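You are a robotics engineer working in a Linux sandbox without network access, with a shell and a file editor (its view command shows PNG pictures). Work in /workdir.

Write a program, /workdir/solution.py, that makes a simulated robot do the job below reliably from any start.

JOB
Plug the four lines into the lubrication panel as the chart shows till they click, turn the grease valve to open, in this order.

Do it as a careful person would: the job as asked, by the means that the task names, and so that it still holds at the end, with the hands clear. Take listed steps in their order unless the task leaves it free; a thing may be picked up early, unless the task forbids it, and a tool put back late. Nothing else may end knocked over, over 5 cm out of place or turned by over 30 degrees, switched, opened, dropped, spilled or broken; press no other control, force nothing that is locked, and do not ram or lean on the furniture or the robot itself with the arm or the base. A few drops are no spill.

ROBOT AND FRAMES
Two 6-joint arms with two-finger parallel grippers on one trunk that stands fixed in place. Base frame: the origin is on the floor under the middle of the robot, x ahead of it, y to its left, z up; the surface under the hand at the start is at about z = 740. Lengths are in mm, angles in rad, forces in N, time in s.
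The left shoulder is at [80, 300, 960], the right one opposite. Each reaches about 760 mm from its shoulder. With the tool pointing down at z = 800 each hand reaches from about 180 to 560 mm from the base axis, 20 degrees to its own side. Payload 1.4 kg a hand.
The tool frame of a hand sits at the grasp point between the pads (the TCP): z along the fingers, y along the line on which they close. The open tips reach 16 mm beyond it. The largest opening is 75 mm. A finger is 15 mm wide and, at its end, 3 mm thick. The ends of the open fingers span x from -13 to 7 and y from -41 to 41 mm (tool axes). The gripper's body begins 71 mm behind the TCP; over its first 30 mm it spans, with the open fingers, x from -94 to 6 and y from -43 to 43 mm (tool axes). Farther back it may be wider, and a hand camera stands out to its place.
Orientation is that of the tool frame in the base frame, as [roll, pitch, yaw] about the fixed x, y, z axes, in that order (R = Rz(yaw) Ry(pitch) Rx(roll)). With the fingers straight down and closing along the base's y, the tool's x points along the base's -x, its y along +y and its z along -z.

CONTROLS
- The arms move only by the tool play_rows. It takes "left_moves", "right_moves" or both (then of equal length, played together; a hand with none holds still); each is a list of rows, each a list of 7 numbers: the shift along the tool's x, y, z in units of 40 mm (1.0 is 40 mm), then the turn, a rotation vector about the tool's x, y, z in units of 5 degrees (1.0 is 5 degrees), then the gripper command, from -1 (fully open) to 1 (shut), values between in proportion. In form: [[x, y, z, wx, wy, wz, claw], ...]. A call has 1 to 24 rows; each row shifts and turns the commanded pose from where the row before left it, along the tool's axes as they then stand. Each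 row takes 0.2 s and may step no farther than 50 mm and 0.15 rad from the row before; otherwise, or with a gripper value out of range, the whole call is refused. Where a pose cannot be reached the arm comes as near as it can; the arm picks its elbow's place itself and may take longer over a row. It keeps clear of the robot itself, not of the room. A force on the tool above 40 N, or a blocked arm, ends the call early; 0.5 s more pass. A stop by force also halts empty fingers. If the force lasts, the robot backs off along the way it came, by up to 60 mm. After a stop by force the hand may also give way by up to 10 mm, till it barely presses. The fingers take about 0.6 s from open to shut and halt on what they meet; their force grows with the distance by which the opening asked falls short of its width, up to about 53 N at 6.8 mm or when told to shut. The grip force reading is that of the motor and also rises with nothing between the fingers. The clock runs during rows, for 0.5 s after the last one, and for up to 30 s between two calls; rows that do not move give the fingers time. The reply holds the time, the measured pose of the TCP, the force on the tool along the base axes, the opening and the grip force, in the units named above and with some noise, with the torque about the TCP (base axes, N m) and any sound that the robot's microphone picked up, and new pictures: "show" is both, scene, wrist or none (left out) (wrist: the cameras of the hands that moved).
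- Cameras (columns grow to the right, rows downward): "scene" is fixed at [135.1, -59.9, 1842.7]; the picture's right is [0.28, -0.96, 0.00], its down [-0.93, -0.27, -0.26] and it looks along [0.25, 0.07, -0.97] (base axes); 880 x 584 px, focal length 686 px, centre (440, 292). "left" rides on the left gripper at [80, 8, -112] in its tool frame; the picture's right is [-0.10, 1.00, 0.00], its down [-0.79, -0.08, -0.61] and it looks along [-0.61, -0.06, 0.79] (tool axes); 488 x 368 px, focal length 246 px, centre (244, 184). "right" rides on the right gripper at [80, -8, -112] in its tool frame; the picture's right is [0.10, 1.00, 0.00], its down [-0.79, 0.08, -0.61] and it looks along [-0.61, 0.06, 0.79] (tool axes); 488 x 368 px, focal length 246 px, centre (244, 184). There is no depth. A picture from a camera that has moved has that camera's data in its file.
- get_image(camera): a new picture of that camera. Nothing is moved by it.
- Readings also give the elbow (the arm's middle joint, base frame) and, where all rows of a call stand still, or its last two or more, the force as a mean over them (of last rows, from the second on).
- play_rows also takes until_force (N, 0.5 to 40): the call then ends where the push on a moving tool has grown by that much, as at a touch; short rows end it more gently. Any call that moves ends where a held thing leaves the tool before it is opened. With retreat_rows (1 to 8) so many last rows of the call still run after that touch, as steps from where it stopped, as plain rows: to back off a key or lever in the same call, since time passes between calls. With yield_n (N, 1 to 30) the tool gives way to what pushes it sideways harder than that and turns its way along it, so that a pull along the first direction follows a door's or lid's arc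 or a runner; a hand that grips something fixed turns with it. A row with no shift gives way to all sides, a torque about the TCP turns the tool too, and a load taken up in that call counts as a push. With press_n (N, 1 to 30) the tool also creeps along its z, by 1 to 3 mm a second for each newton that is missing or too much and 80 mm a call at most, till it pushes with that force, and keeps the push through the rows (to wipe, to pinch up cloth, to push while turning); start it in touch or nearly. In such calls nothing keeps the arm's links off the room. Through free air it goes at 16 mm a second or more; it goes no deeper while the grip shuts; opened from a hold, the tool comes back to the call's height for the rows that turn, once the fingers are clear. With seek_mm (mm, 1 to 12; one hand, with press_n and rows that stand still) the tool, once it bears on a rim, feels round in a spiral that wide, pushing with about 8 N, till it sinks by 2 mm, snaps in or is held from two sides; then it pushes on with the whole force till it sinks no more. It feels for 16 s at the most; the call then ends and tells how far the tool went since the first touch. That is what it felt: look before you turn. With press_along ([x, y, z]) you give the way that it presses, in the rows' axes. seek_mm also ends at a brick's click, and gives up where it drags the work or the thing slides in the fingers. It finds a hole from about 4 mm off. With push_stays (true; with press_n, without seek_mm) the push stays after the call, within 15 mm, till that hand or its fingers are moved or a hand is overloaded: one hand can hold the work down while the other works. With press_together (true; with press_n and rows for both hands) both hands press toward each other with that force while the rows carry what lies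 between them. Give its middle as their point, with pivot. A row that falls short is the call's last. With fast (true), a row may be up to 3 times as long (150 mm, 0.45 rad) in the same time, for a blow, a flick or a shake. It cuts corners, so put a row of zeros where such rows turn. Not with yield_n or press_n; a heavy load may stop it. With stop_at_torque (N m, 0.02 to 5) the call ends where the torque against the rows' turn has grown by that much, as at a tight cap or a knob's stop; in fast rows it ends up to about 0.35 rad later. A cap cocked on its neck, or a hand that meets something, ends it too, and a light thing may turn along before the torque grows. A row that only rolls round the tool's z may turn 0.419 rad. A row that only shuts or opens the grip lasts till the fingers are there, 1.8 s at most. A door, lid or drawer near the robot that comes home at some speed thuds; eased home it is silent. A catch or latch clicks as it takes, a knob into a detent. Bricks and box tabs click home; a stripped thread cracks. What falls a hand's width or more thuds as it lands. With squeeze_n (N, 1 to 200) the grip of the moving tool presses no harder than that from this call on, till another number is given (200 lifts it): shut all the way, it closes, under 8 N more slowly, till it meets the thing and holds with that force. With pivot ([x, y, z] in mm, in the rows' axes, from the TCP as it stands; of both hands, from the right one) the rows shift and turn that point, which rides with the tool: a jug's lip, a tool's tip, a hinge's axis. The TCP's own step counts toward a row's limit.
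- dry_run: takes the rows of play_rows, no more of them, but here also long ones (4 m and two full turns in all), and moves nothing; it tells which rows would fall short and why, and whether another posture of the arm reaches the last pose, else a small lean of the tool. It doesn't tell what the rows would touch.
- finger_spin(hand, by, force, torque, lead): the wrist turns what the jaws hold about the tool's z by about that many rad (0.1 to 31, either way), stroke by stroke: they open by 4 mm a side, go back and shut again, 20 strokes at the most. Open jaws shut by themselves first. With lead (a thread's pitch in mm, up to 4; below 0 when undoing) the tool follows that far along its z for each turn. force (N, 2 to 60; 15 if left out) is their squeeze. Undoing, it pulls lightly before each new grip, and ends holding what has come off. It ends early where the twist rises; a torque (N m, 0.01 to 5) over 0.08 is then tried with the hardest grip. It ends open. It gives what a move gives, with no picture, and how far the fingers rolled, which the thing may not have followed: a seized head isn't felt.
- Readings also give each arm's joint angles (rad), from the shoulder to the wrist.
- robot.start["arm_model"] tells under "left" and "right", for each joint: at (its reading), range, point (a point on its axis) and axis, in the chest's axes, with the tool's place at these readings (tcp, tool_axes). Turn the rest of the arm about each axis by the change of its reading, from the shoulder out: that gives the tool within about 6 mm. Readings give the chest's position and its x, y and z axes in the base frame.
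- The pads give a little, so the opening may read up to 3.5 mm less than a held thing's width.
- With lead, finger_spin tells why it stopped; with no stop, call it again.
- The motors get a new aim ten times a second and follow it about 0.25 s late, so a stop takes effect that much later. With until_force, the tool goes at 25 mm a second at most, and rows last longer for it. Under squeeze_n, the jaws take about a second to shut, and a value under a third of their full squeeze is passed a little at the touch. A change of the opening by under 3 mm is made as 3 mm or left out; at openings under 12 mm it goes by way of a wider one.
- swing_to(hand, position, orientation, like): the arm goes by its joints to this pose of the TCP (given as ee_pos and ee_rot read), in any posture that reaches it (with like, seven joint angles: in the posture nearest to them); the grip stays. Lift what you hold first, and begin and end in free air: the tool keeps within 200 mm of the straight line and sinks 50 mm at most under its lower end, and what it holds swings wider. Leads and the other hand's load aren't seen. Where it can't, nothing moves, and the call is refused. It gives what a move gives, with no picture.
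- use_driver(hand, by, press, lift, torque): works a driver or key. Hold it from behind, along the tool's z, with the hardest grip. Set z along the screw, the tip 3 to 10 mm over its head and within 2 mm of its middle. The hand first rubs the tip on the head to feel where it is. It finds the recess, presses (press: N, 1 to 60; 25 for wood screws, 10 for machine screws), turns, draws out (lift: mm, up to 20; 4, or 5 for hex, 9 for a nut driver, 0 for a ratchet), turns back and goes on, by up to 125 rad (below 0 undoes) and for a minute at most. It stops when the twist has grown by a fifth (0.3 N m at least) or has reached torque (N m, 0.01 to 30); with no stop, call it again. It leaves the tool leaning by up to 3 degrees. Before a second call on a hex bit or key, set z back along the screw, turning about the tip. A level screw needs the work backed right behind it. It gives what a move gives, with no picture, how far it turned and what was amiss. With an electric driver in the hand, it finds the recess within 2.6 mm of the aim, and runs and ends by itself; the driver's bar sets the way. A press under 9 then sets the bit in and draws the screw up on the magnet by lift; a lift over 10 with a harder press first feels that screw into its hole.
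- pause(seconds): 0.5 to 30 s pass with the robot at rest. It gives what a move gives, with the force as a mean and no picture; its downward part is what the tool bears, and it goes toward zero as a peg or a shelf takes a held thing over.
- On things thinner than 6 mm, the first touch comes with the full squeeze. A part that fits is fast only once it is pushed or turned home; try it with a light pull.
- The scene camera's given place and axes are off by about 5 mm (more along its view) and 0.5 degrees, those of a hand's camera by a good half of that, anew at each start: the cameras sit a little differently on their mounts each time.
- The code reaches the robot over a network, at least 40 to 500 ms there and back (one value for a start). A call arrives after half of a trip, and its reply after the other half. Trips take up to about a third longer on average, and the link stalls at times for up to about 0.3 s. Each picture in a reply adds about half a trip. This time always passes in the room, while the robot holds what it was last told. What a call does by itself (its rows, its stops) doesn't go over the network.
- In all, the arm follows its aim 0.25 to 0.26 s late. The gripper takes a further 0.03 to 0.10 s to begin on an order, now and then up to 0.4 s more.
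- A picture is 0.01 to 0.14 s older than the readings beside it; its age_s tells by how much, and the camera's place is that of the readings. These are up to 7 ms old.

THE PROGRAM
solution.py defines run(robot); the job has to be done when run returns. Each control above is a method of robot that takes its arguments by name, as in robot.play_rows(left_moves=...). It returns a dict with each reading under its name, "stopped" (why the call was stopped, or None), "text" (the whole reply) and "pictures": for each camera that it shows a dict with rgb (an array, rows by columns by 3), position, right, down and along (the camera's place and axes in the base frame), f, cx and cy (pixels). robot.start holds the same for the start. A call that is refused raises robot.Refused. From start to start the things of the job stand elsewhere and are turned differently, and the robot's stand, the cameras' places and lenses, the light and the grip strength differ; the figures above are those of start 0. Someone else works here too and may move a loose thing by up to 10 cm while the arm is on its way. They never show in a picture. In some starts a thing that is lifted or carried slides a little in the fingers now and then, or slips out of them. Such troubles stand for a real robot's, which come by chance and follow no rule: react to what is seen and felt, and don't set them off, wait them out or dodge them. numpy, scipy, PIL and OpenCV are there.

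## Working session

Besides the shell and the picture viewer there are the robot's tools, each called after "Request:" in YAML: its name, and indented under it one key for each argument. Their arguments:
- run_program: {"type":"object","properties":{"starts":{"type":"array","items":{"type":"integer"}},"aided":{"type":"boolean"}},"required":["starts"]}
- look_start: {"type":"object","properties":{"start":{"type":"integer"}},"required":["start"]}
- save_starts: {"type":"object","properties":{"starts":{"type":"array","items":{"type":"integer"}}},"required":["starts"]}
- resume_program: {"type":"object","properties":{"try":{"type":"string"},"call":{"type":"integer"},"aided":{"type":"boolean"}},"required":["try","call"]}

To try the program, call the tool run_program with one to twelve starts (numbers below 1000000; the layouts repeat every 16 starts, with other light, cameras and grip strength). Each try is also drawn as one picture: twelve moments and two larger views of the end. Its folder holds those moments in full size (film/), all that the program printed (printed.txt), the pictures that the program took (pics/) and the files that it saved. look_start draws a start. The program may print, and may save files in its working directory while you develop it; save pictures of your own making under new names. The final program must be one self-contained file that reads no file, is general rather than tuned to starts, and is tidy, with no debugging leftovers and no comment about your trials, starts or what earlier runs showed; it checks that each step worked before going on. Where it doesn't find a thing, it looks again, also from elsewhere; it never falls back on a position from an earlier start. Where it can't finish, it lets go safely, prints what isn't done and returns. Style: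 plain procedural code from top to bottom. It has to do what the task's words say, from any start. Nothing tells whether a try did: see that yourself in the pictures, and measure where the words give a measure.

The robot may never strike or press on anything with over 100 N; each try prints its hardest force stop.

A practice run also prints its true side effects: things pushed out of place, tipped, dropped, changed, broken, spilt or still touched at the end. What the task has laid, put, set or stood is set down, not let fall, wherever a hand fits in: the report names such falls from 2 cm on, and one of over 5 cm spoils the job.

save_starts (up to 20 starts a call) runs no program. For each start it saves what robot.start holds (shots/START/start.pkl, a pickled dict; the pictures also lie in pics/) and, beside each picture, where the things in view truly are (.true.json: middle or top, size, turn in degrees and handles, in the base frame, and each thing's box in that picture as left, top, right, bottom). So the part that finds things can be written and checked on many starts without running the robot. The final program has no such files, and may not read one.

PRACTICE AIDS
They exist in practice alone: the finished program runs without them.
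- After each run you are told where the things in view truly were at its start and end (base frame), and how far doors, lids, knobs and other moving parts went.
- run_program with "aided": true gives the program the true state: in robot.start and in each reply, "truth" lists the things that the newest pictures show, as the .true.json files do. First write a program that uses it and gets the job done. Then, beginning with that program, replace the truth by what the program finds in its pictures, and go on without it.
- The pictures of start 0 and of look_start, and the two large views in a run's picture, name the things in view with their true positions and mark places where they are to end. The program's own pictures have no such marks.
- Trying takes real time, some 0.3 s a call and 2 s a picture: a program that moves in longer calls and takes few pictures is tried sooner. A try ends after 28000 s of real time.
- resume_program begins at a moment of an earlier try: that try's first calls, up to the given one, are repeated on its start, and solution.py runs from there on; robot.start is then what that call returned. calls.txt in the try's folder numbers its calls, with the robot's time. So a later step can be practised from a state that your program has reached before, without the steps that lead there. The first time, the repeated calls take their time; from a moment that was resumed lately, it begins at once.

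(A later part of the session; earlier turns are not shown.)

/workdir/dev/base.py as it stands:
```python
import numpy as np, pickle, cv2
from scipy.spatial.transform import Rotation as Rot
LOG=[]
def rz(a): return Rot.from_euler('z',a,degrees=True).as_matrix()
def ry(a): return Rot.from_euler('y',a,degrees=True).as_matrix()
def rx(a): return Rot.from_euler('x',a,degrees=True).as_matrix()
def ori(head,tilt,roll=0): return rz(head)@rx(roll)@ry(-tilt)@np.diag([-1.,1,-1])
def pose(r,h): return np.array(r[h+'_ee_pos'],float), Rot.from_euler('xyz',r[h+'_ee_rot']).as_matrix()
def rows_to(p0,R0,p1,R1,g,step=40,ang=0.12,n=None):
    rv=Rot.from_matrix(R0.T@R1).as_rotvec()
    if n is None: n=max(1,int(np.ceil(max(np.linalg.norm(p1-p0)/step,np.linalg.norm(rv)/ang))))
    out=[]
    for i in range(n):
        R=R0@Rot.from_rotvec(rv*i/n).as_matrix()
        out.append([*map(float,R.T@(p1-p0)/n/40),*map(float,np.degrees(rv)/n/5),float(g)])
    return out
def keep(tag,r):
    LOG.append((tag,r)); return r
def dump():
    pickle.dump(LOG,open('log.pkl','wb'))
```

View /workdir/v/a.png

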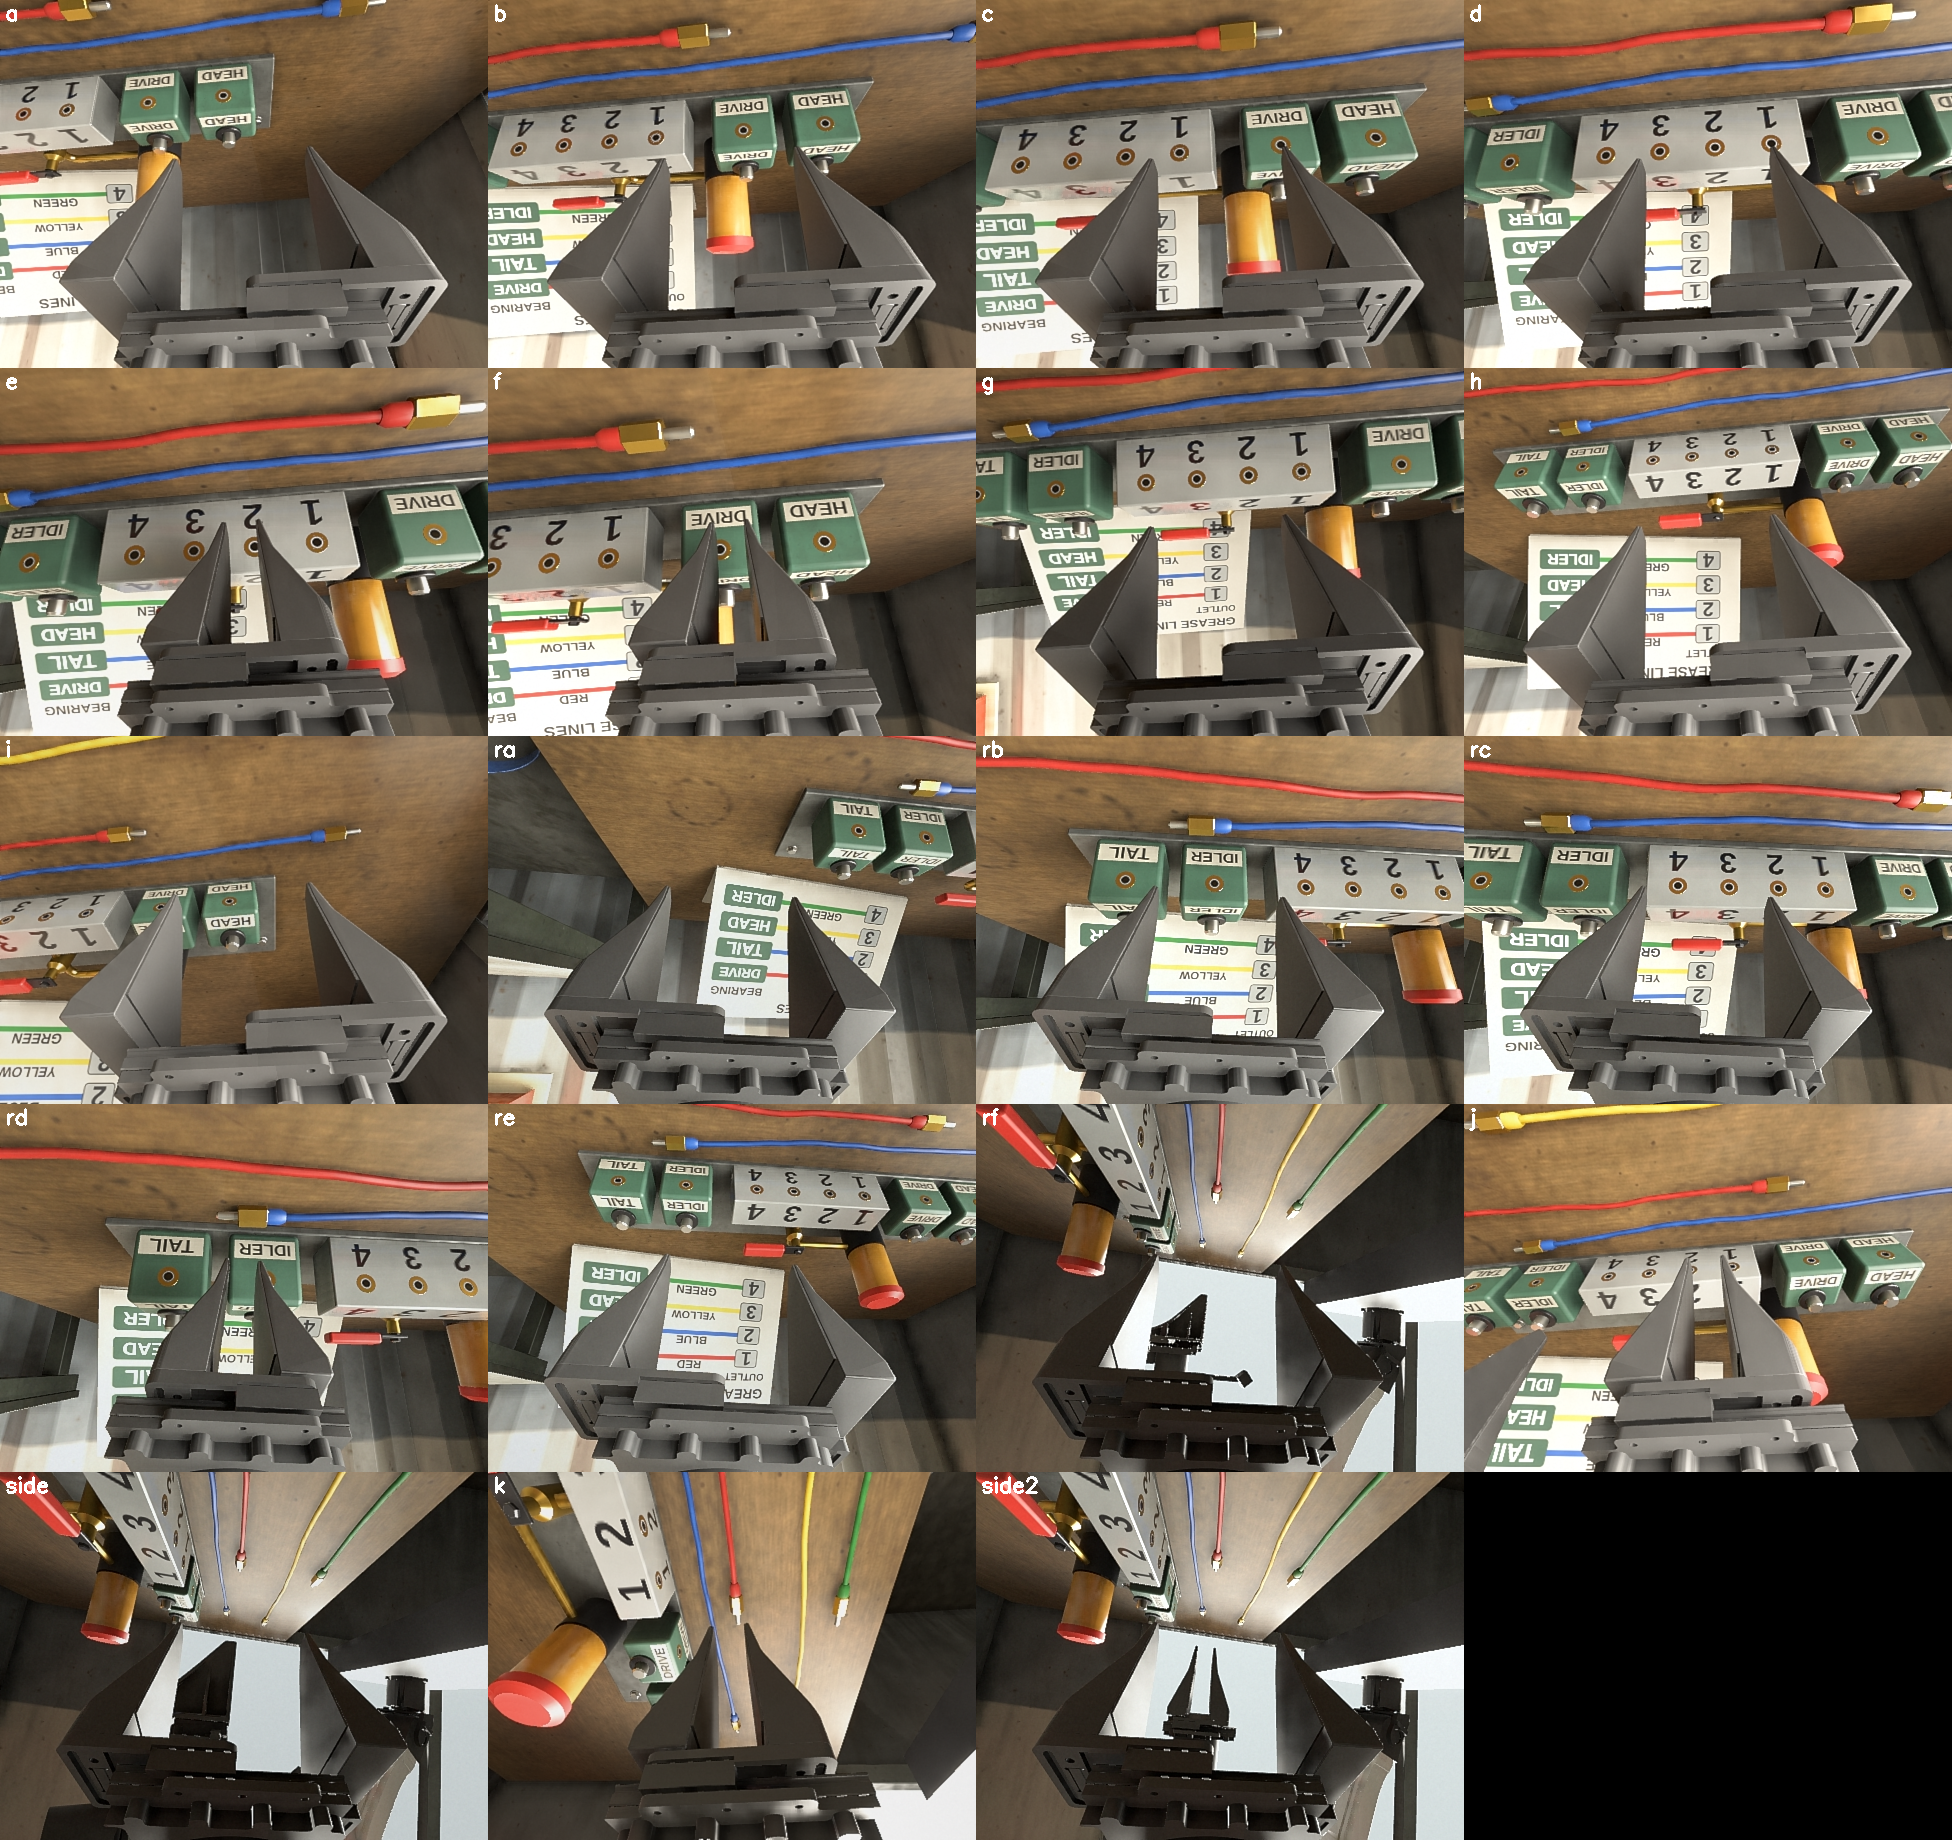

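```bash
cd /workdir; python3 -c "
import pickle,numpy as np,cv2
L=dict(pickle.load(open('runs/002_start0/log.pkl','rb')))
def im(t): return list(L[t][1]['pictures'].values())[0]['rgb'][:,:,::-1]
def z(a,x,y,w,h,s,g=1): return cv2.resize(((a[y:y+h,x:x+w]/255.)**g*255).astype('uint8'),None,fx=s,fy=s,interpolation=cv2.INTER_CUBIC)
a=np.hstack([z(im('side'),160,160,100,120,6,0.5),z(im('side2'),180,160,100,120,6,0.5),z(im('e'),380,0,100,120,6)])
b=z(im('e'),110,100,360,140,5)
cv2.imwrite('v/a.png',np.vstack([a,b]))
"
```

```text
(no output)
```

View /workdir/v/a.png

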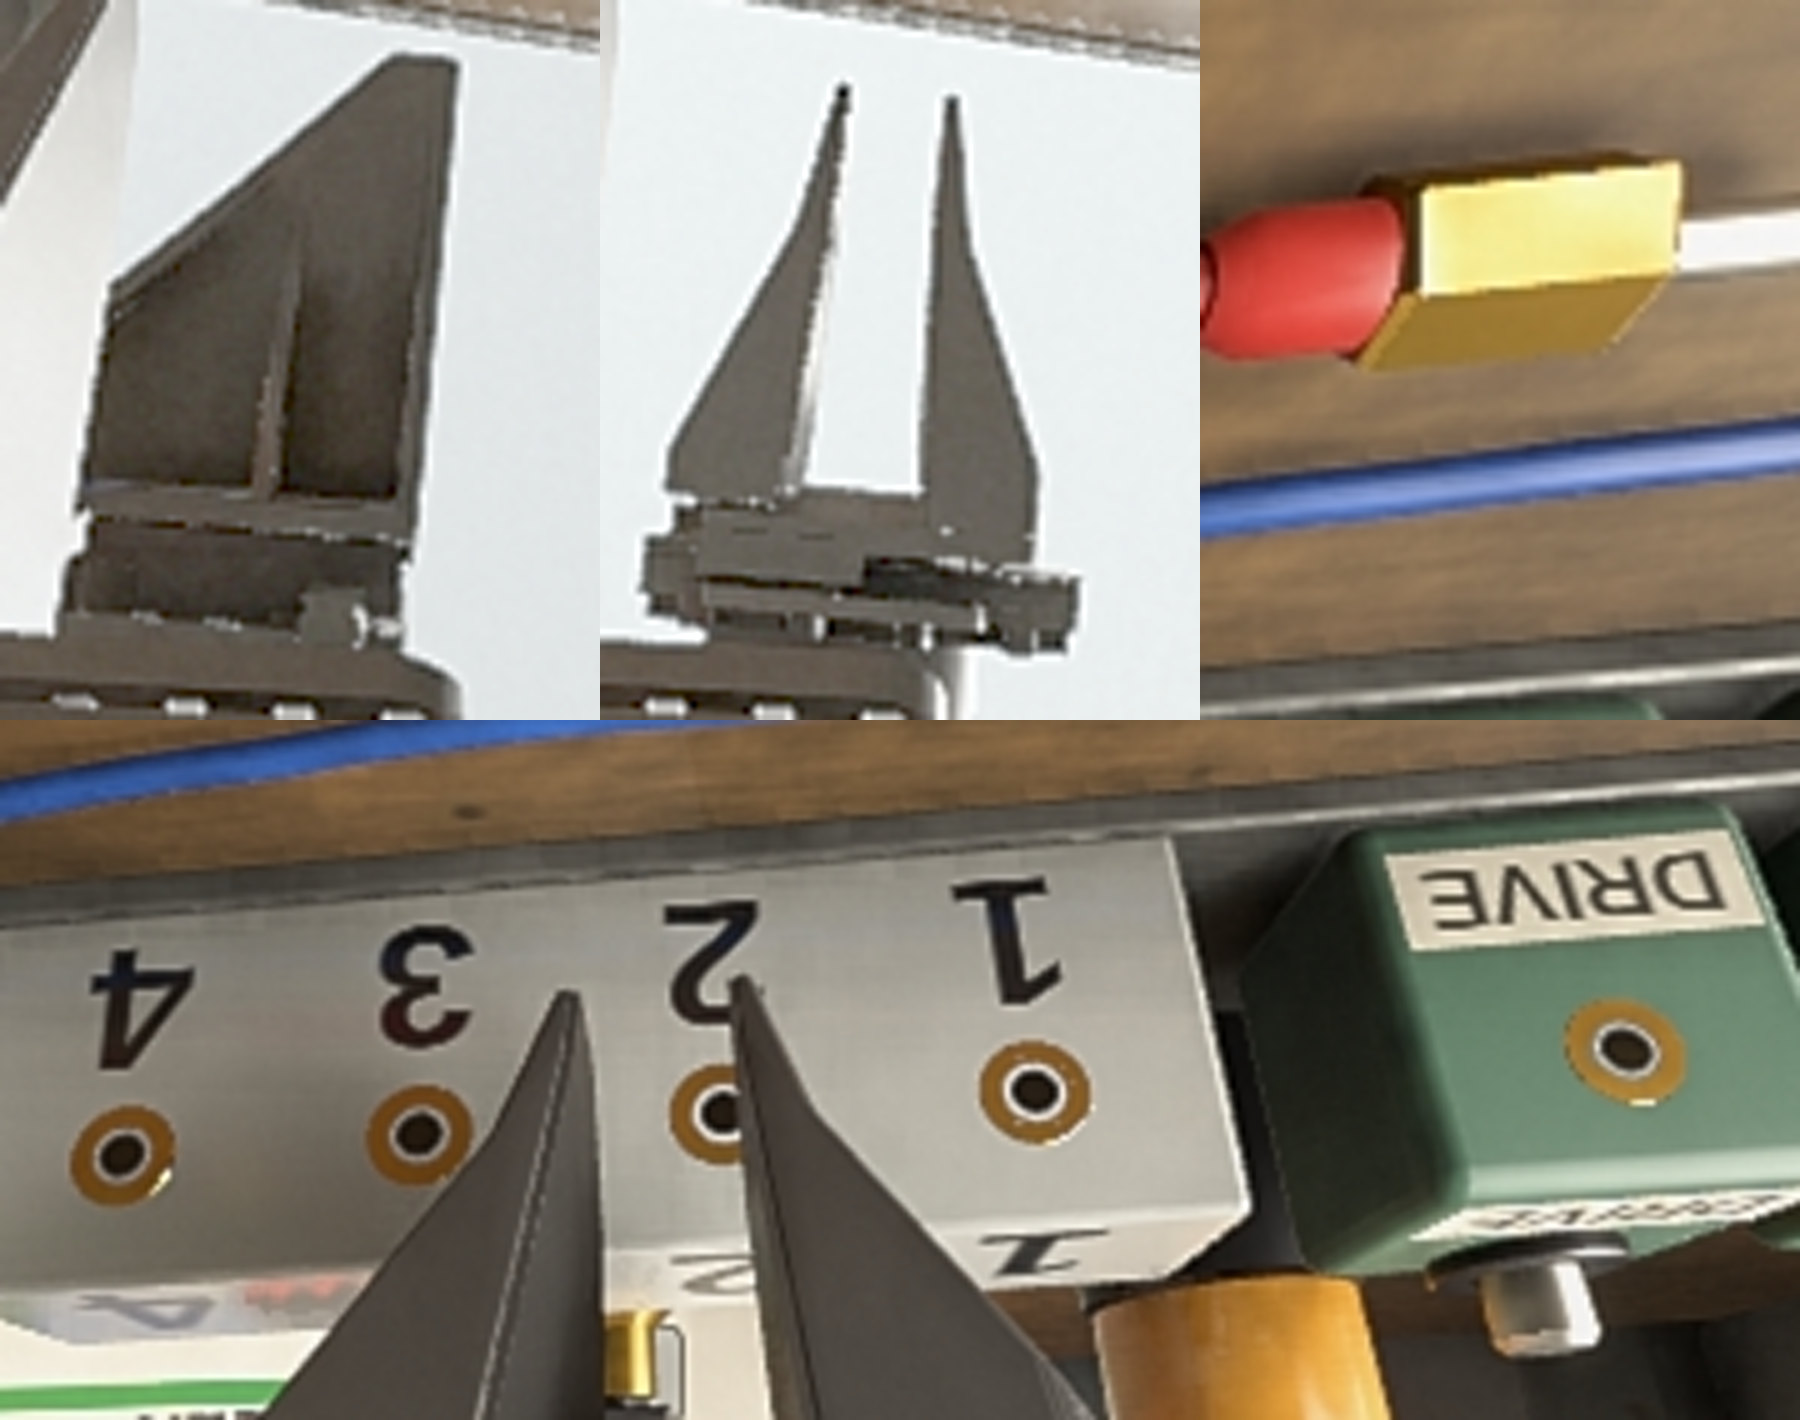

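```bash
cd /workdir; cat > dev/m1.py <<'EOF'
import pickle,numpy as np,cv2,json
from scipy.spatial.transform import Rotation as Rot
exec(open('dev/base.py').read())
L=dict(pickle.load(open('runs/002_start0/log.pkl','rb')))
def ray(p,u,v): return p['along']+p['right']*(u-p['cx'])/p['f']+p['down']*(v-p['cy'])/p['f']
p=L['side'][1]['pictures']['right']; P,R=pose(L['j'][0],'left')
for (u,v) in [(458,62),(397,55),(108,290),(78,510),(412,540),(62,600),(400,640)]:
    d=ray(p,160+u/6,160+v/6); n=R[:,1]; t=((P-n*10-p['position'])@n)/(d@n)
    print((R.T@(p['position']+t*d-P)).round(1))
for h,t in (('left','a'),('right','ra')):
    p=L[t][1]['pictures'][h]; P,R=pose(L[t][0],h)
    print(h,(R.T@(p['position']-P)).round(2),(R.T@np.c_[p['right'],p['down'],p['along']]).T.round(4))
for s in range(16):
    d=pickle.load(open(f'shots/{s}/start.pkl','rb'))
    for h in ('left',):
        p=d['pictures'][h];P,R=pose(d,h)
        print(s,h,(R.T@(p['position']-P)).round(2),(R.T@np.c_[p['right'],p['down'],p['along']]).T.round(3).tolist())
# rectified scene views
out=[]
for s in (15,13,5,1,7):
    d=pickle.load(open(f'shots/{s}/start.pkl','rb'));p=d['pictures']['scene']
    piv=[t for t in json.load(open(f'shots/{s}/pics/000_scene.true.json'))['things'] if 'valve' in t['name']][0]['pivot']
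    Y,Z=np.meshgrid(np.arange(270,-270,-1/3),np.arange(830,730,-1/3))
    X=np.stack([Y*0+piv[0]-60,Y+piv[1],Z],-1)-p['position']
    u=X@p['right']/(X@p['along'])*p['f']+p['cx']-.5;v=X@p['down']/(X@p['along'])*p['f']+p['cy']-.5
    o=cv2.remap(p['rgb'][:,:,::-1],u.astype('f'),v.astype('f'),cv2.INTER_CUBIC)
    for y in range(-250,251,50): cv2.line(o,((270-y)*3,0),((270-y)*3,15),(255,255,255)); cv2.putText(o,str(y),((270-y)*3,28),0,.5,(255,255,255))
    for z in range(740,830,20): cv2.line(o,(0,(830-z)*3),(1620,(830-z)*3),(255,0,255)); cv2.putText(o,str(z),(0,(830-z)*3),0,.5,(255,255,255))
    out.append(o)
cv2.imwrite('v/a.png',np.vstack(out))
EOF
python3 dev/m1.py
```

```text
[ -1.8 -10.   35.2]
[-12.7 -10.   35.6]
[-58.3 -10.   -9.3]
[-59.  -10.  -45.5]
[ -4.  -10.  -47.3]
[-59.9 -10.  -59.8]
[ -4.8 -10.  -63.2]
left [  79.93    7.5  -112.53] [[-9.630e-02  9.953e-01  7.000e-04]
 [-7.875e-01 -7.580e-02 -6.117e-01]
 [-6.088e-01 -5.930e-02  7.910e-01]]
right [  80.58   -7.04 -110.67] [[ 1.022e-01  9.947e-01 -2.000e-04]
 [-7.868e-01  8.080e-02 -6.120e-01]
 [-6.087e-01  6.270e-02  7.908e-01]]
0 left [  80.2     7.54 -112.89] [[-0.097, 0.995, 0.001], [-0.788, -0.076, -0.611], [-0.608, -0.06, 0.792]]
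1 left [  79.96    7.65 -112.47] [[-0.098, 0.995, -0.002], [-0.787, -0.078, -0.612], [-0.609, -0.059, 0.791]]
2 left [  79.85    8.08 -112.34] [[-0.098, 0.995, -0.001], [-0.785, -0.078, -0.614], [-0.611, -0.059, 0.789]]
3 left [  78.95    8.04 -112.13] [[-0.1, 0.995, 0.0], [-0.787, -0.079, -0.612], [-0.609, -0.061, 0.791]]
4 left [  79.75    7.5  -112.48] [[-0.097, 0.995, 0.001], [-0.788, -0.076, -0.612], [-0.609, -0.06, 0.791]]
5 left [  80.41    7.94 -112.55] [[-0.1, 0.995, -0.0], [-0.787, -0.079, -0.612], [-0.609, -0.061, 0.791]]
6 left [  79.42    8.28 -113.16] [[-0.098, 0.995, 0.001], [-0.787, -0.076, -0.612], [-0.609, -0.061, 0.791]]
7 left [  80.42    7.92 -112.69] [[-0.098, 0.995, 0.001], [-0.787, -0.077, -0.613], [-0.61, -0.06, 0.79]]
8 left [  80.27    7.23 -112.93] [[-0.097, 0.995, -0.0], [-0.787, -0.077, -0.612], [-0.61, -0.059, 0.791]]
9 left [  80.47    7.68 -112.6 ] [[-0.096, 0.995, 0.0], [-0.786, -0.076, -0.614], [-0.611, -0.059, 0.79]]
10 left [  80.43    7.38 -113.11] [[-0.097, 0.995, 0.001], [-0.787, -0.076, -0.612], [-0.609, -0.06, 0.791]]
11 left [  79.68    7.69 -112.67] [[-0.097, 0.995, 0.002], [-0.787, -0.075, -0.612], [-0.609, -0.061, 0.791]]
12 left [  80.15    7.7  -112.76] [[-0.097, 0.995, -0.0], [-0.787, -0.077, -0.613], [-0.61, -0.059, 0.79]]
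13 left [  79.55    7.84 -112.61] [[-0.097, 0.995, -0.0], [-0.786, -0.076, -0.614], [-0.611, -0.059, 0.789]]
14 left [  80.22    7.55 -112.54] [[-0.098, 0.995, -0.0], [-0.787, -0.078, -0.612], [-0.609, -0.06, 0.791]]
15 left [  80.18    8.44 -112.63] [[-0.1, 0.995, -0.0], [-0.787, -0.079, -0.612], [-0.609, -0.061, 0.791]]
```

View /workdir/v/a.png

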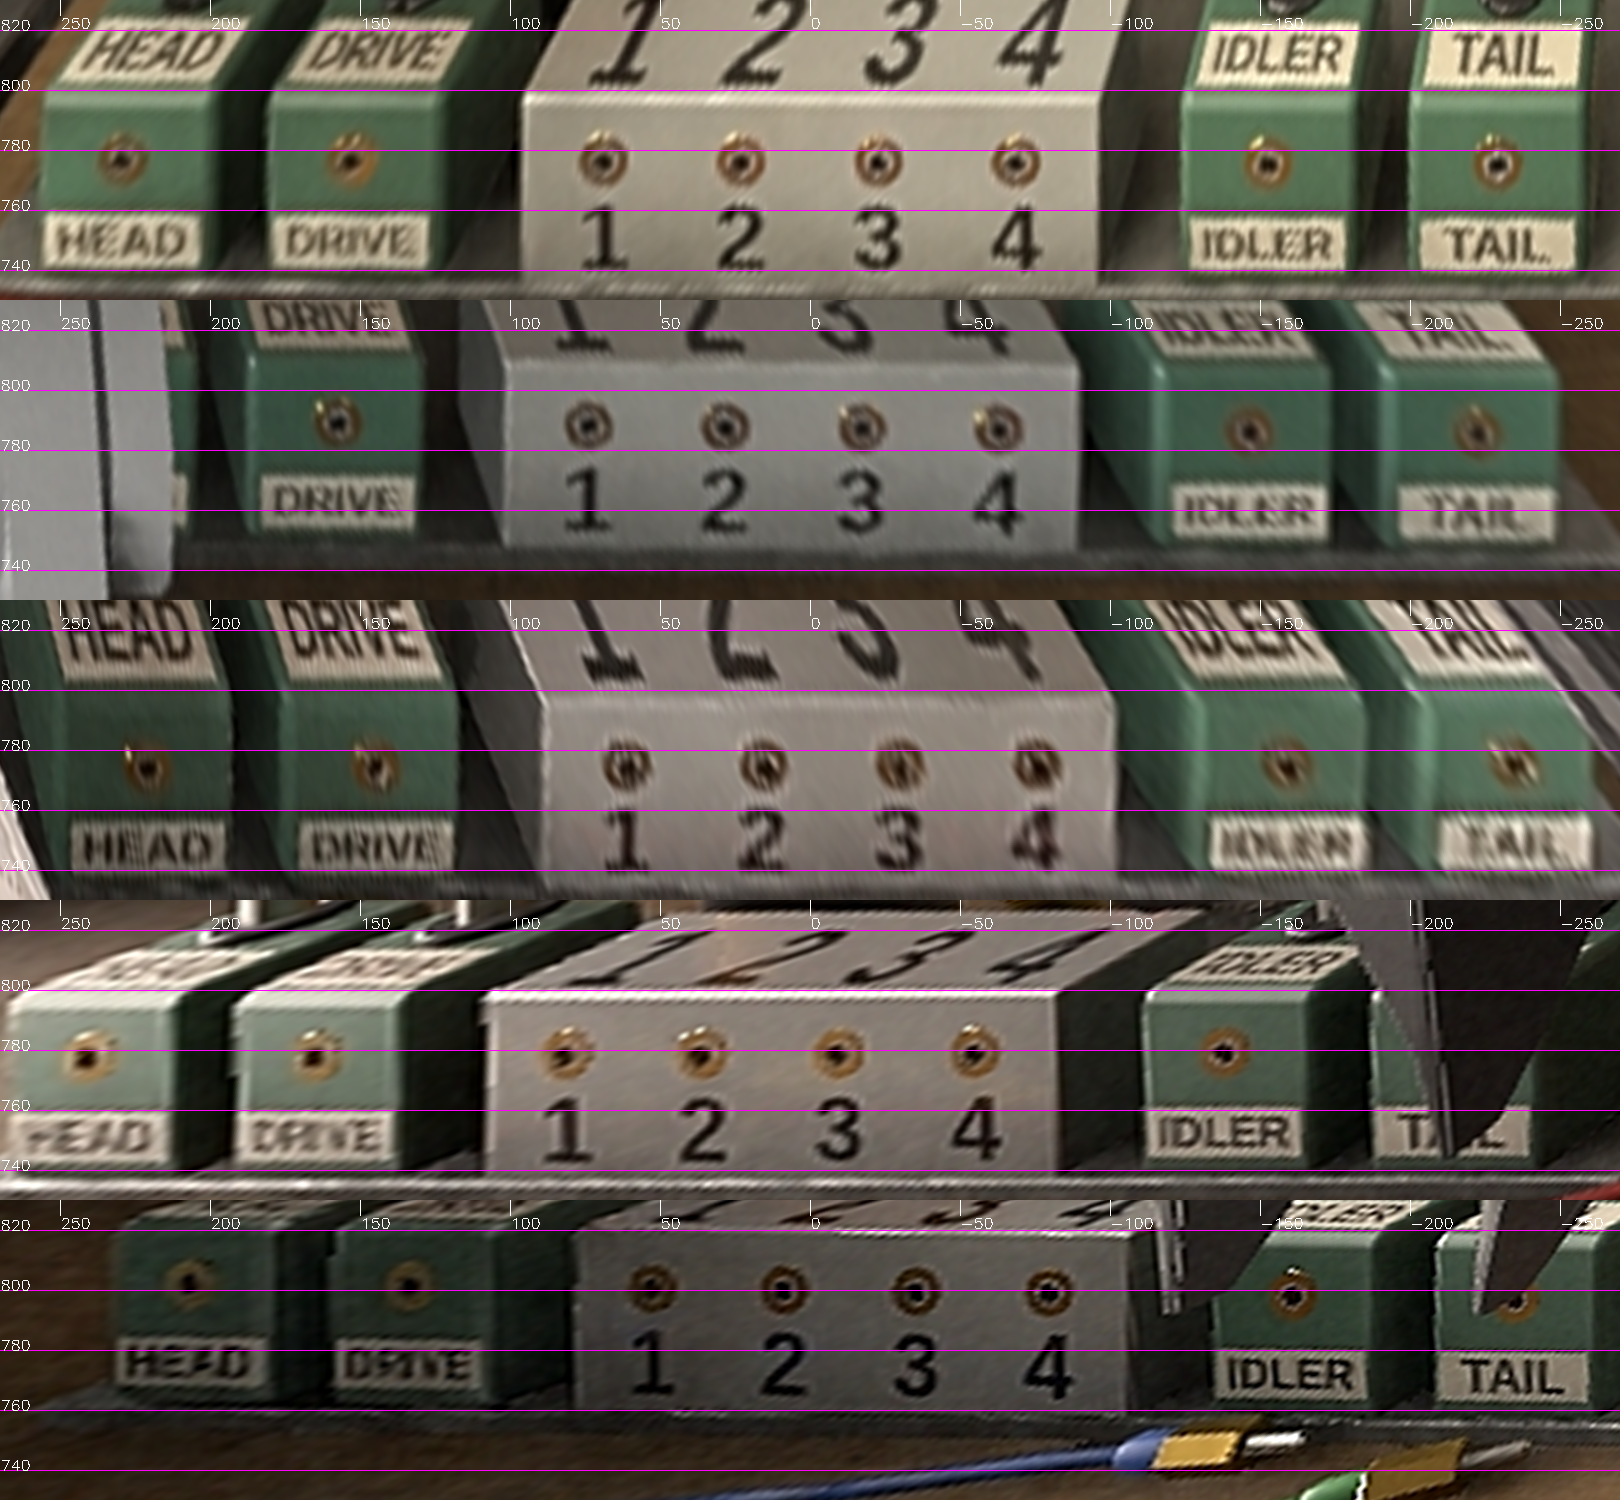

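```bash
cd /workdir; cat > dev/m2.py <<'EOF'
import pickle,numpy as np,cv2,json
from scipy.spatial.transform import Rotation as Rot
from scipy.optimize import least_squares
exec(open('dev/base.py').read())
L=pickle.load(open('runs/002_start0/log.pkl','rb'))
O=np.array([482,60,784.])
SY=np.array([226,150,67.5,22.5,-22.5,-67.5,-150,-226])
def proj(C,M,p,X):
    Y=(X-C)@M
    return Y[...,:2]/Y[...,2:]*p['f']+[p['cx']-.5,p['cy']-.5]
def rect(C,M,p,s=3,x=0):
    Y,Z=np.meshgrid(np.arange(280,-280,-1/s),np.arange(40,-60,-1/s))
    uv=proj(C,M,p,np.stack([Y*0+x,Y,Z],-1)+O).astype('f')
    return cv2.remap(p['rgb'],uv[...,0],uv[...,1],cv2.INTER_CUBIC)
views=[]
for t,(r,r2) in L:
    if t in('rf','side','side2','k','scene'): continue
    h,p=list(r2['pictures'].items())[0]
    views.append(dict(t=t,h=h,p=p,r=r,C=p['position'].copy(),M=np.c_[p['right'],p['down'],p['along']]))
if __name__=='__main__':
  out=[]
  for v in views:
    o=rect(v['C'],v['M'],v['p'],1.5)[:,:,::-1].copy()
    for y in SY: cv2.circle(o,(int((280-y)*1.5),60),3,(255,0,255))
    cv2.putText(o,v['t'],(5,20),0,.7,(255,255,255),2)
    out.append(o)
  if len(out)%2: out.append(o*0)
  cv2.imwrite('v/a.png',np.hstack([np.vstack(out[:len(out)//2]),np.vstack(out[len(out)//2:])]))
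EOF
python3 dev/m2.py
```

```text
(no output)
```

View /workdir/v/a.png

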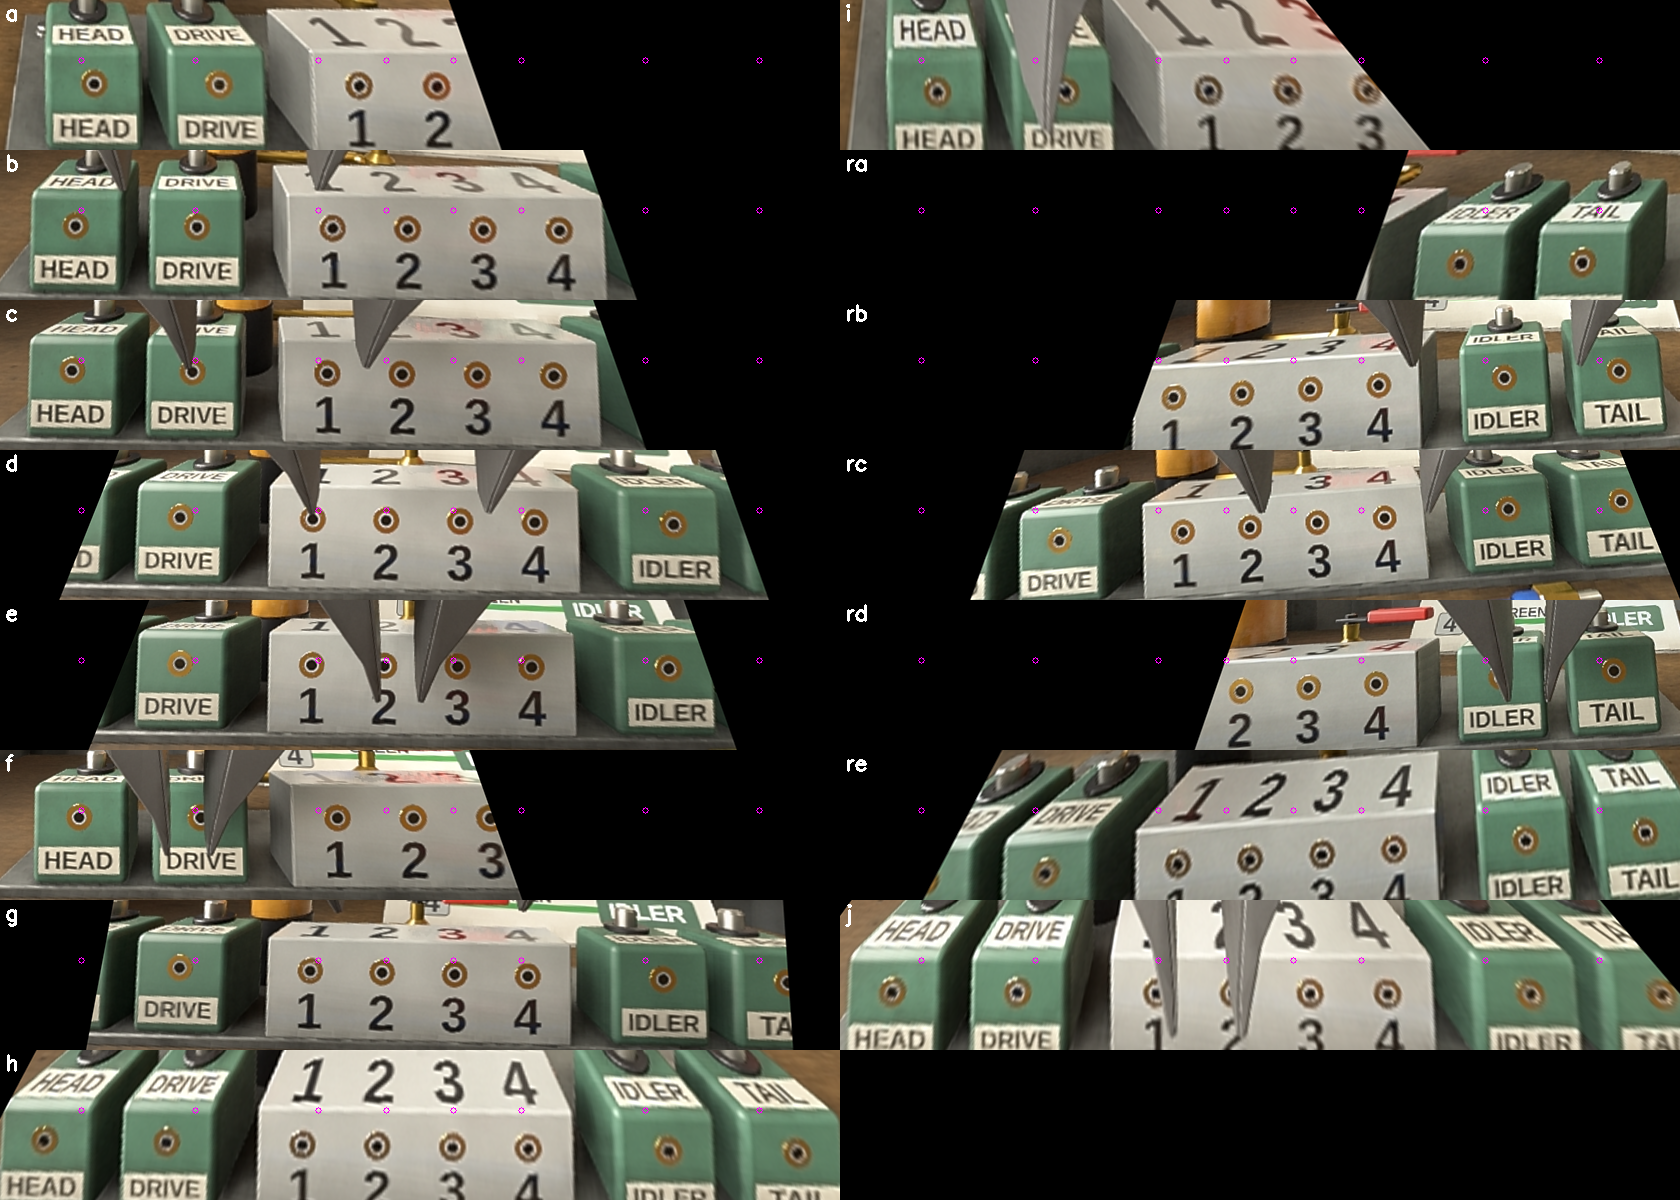

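```bash
cd /workdir; cat > dev/m3.py <<'EOF'
exec(open('dev/m2.py').read().split("if __name__")[0])
init={'a':{0:(94,84),2:(358,86),3:(437,86)},'b':{0:(75,76),2:(332,79),5:(559,80)},'c':{0:(71,70),2:(327,74),5:(553,76)},
'd':{1:(180,67),3:(386,70),6:(673,74)},'e':{1:(180,63),4:(457,66),6:(668,68)},'f':{0:(79,67),2:(337,68),3:(413,68)},
'g':{1:(180,67),3:(382,72),6:(662,79)},'h':{0:(44,89),3:(376,95),7:(796,103)},'i':{0:(97,92),2:(368,90),3:(447,90)},
'ra':{6:(620,114),7:(742,112)},'rb':{2:(333,97),5:(538,85),7:(778,71)},'rc':{1:(219,90),4:(477,72),7:(780,51)},
'rd':{3:(400,91),5:(536,83),7:(773,70)},'re':{1:(205,122),4:(481,105),7:(804,82)},'j':{0:(52,92),4:(470,93),6:(690,94)}}
def cam(v,x):
    P,R=pose(v['r'],v['h']); p=v['p']; D=Rot.from_rotvec(np.radians(x[3:])).as_matrix()
    return P+x[:3]+D@(p['position']-P), D@np.c_[p['right'],p['down'],p['along']]
def fit(v,X,uv):
    def res(x):
        C,M=cam(v,x); return np.r_[(proj(C,M,v['p'],X+O)-uv).ravel()/.4,x[:3]/8,x[3:]/3]
    v['x']=least_squares(res,np.zeros(6),loss='soft_l1').x; v['C'],v['M']=cam(v,v['x'])
for v in views:
    X=np.array([[0,SY[k],0] for k in init[v['t']]]); Q=np.array([[0,280-a/1.5,40-b/1.5] for a,b in init[v['t']].values()])
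    fit(v,X,proj(v['C'],v['M'],v['p'],Q+O))
S=3
g=np.arange(-6.5*S,6.5*S+.1); g=np.arange(-20,21); rr=np.hypot(*np.meshgrid(g,g))/S
RING=cv2.GaussianBlur(np.where(rr<3,0,np.where(rr<4.2,1,.55)).astype('f'),(0,0),2)
def match(G,T,y,z,w=4):
    c,r_=(280-y)*S,(40-z)*S; hh,hw=T.shape[0]//2,T.shape[1]//2; c,r_=int(round(c)),int(round(r_)); w=int(w*S)
    W=G[max(r_-hh-w,0):r_+hh+w+1,max(c-hw-w,0):c+hw+w+1]
    if W.shape!=(2*(hh+w)+1,2*(hw+w)+1) or (W==0).mean()>.01: return None
    m=cv2.matchTemplate(W,T,cv2.TM_CCOEFF_NORMED); i,j=np.unravel_index(m.argmax(),m.shape)
    if i in(0,2*w) or j in (0,2*w): return None
    dj=.5*(m[i,j-1]-m[i,j+1])/(m[i,j-1]-2*m[i,j]+m[i,j+1]); di=.5*(m[i-1,j]-m[i+1,j])/(m[i-1,j]-2*m[i,j]+m[i+1,j])
    return 280-(c+j-w+dj)/S,40-(r_+i-w+di)/S,m[i,j]
def grey(v): return rect(v['C'],v['M'],v['p'],S).astype('f').mean(2)
for it in range(2):
  for v in views:
    G=grey(v); X=[];Q=[]
    for y in SY:
        m=match(G,RING,y,0)
        if m and m[2]>.75: X.append([0,y,0]);Q.append([0,m[0],m[1]])
    fit(v,np.array(X),proj(v['C'],v['M'],v['p'],np.array(Q)+O))
F=np.array([[0,y,0] for y in SY]+[[0,y,-26] for y in SY],float)
k=np.zeros(2)
for it in range(3):
    A=np.array([rect(v['C'],v['M'],v['p'],S) for v in views]).astype('f'); A[A.sum(3)==0]=np.nan
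    tex=np.nan_to_num(np.nanmedian(A,0)); T=tex.mean(2)
    obs=[]
    for n,v in enumerate(views):
        G=grey(v)
        for i,(x,y,z) in enumerate(F):
            if i<8: t=RING
            else:
                c,r_=int(round((280-SY[i-8])*S)),66*S; hw=(10 if 10<=i<14 else 26)*S
                t=T[r_-11*S:r_+11*S+1,c-hw:c+hw+1].copy()
            m=match(G,t,y,z)
            if m and m[2]>.8: obs.append((n,i,*proj(v['C'],v['M'],v['p'],np.array([0,m[0],m[1]])+O)))
    obs=np.array(obs); N=len(views)
    def res(x):
        Fq=x[6*N:6*N+48].reshape(16,3); kk=x[-2:]; out=[]
        for n,v in enumerate(views):
            o=obs[obs[:,0]==n]; C,M=cam(v,x[6*n:6*n+6]); Y=(Fq[o[:,1].astype(int)]+O-C)@M; u=Y[:,:2]/Y[:,2:]
            u=u*(1+kk[0]+kk[1]*(u**2).sum(1,keepdims=True))*v['p']['f']+[243.5,183.5]
            out.append((u-o[:,2:]).ravel()/.2)
        pr=x[:6*N].reshape(N,6)/[8,8,8,3,3,3]
        return np.r_[np.concatenate(out),pr.ravel(),Fq[:,0]/.5,(Fq[:8,2])/.3,(Fq[0,1]-226)/.01,(Fq[7,1]+226)/.01]
    s=least_squares(res,np.r_[np.concatenate([v['x'] for v in views]),F.ravel(),k],loss='soft_l1'); x=s.x
    print('rms px',np.sqrt((s.fun[:2*len(obs)]**2).mean())*.2,len(obs),'f,k1',x[-2:])
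    for n,v in enumerate(views): v['x']=x[6*n:6*n+6]; v['C'],v['M']=cam(v,v['x'])
print(x[6*N:6*N+48].reshape(16,3).round(2))
for v in views: print(v['t'],v['x'].round(1),np.round(v['r'][v['h']+'_joint angles'],2))
cv2.imwrite('v/a.png',tex[:,:,::-1])
pickle.dump(views,open('dev/views.pkl','wb'))
EOF
python3 dev/m3.py 2>&1 | grep -v Warn
```

```text
[ WARN:0@23.506] global loadsave.cpp:1063 imwrite_ Unsupported depth image for selected encoder is fallbacked to CV_8U.
rms px 0.03456615748291835 115 f,k1 [0.04068271 0.00434502]
rms px 0.001070693716090652 10 f,k1 [ 0.1644631  -0.10572482]
rms px 3.54305611903155e-12 3 f,k1 [ 0.05032718 -0.01414254]
[[  -0.    226.      0.  ]
 [   0.    150.     -0.  ]
 [  -0.     67.5    -0.  ]
 [   0.     22.5    -0.  ]
 [  -0.    -22.5    -0.  ]
 [   0.    -67.5     0.  ]
 [   0.   -150.     -0.  ]
 [   0.   -226.      0.  ]
 [  -0.    220.92  -39.71]
 [  -0.    144.66  -38.53]
 [   0.     67.5   -26.  ]
 [  -0.     22.5   -26.  ]
 [   0.    -22.5   -26.  ]
 [  -0.    -67.5   -26.  ]
 [   0.   -150.    -26.  ]
 [  -0.   -225.47  -30.63]]
a [-0.  0.  0.  0.  0. -0.] [0.   0.02 0.   2.17 0.43 1.57 0.  ]
b [ 0. -0. -0.  0. -0. -0.] [0.33 0.15 0.   2.2  0.3  1.73 0.28]
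c [ 0. -0.  0. -0. -0.  0.] [0.42 0.32 0.   2.11 0.22 1.78 0.37]
d [-0.  0.  0. -0.  0.  0.] [0.61 0.46 0.   1.91 0.33 1.86 0.54]
e [-0.  0. -0.  0. -0.  0.] [0.6  0.55 0.   1.9  0.24 1.85 0.53]
f [ 0.  0. -0. -0. -0.  0.] [0.24 0.38 0.   2.2  0.06 1.69 0.21]
g [-0. -0.  0. -0. -0.  0.] [0.76 0.32 0.   2.13 0.06 2.07 0.59]
h [-0. -0. -0. -0. -0.  0.] [0.64 0.42 0.   1.42 1.01 1.78 0.61]
i [ 0.  0.  0. -0.  0. -0.] [-0.    0.46  0.    1.57  1.11  1.57 -0.  ]
ra [-0.  0.  0.  0.  0.  0.] [ 0.    0.02  0.    2.17  0.43  1.57 -0.  ]
rb [ 0. -0. -0. -0.  0.  0.] [0.56 0.42 0.   1.96 0.31 1.84 0.5 ]
rc [ 0.  0. -0.  0.  0. -0.] [0.76 0.63 0.   1.62 0.5  1.92 0.68]
rd [-0.  0. -0. -0. -0.  0.] [0.51 0.5  0.   2.01 0.18 1.82 0.45]
re [-0. -0.  0. -0. -0.  0.] [0.63 0.42 0.   1.41 1.01 1.78 0.6 ]
j [ 0.  0.  0.  0. -0.  0.] [0.46 0.63 0.   1.31 1.19 1.57 0.45]
```

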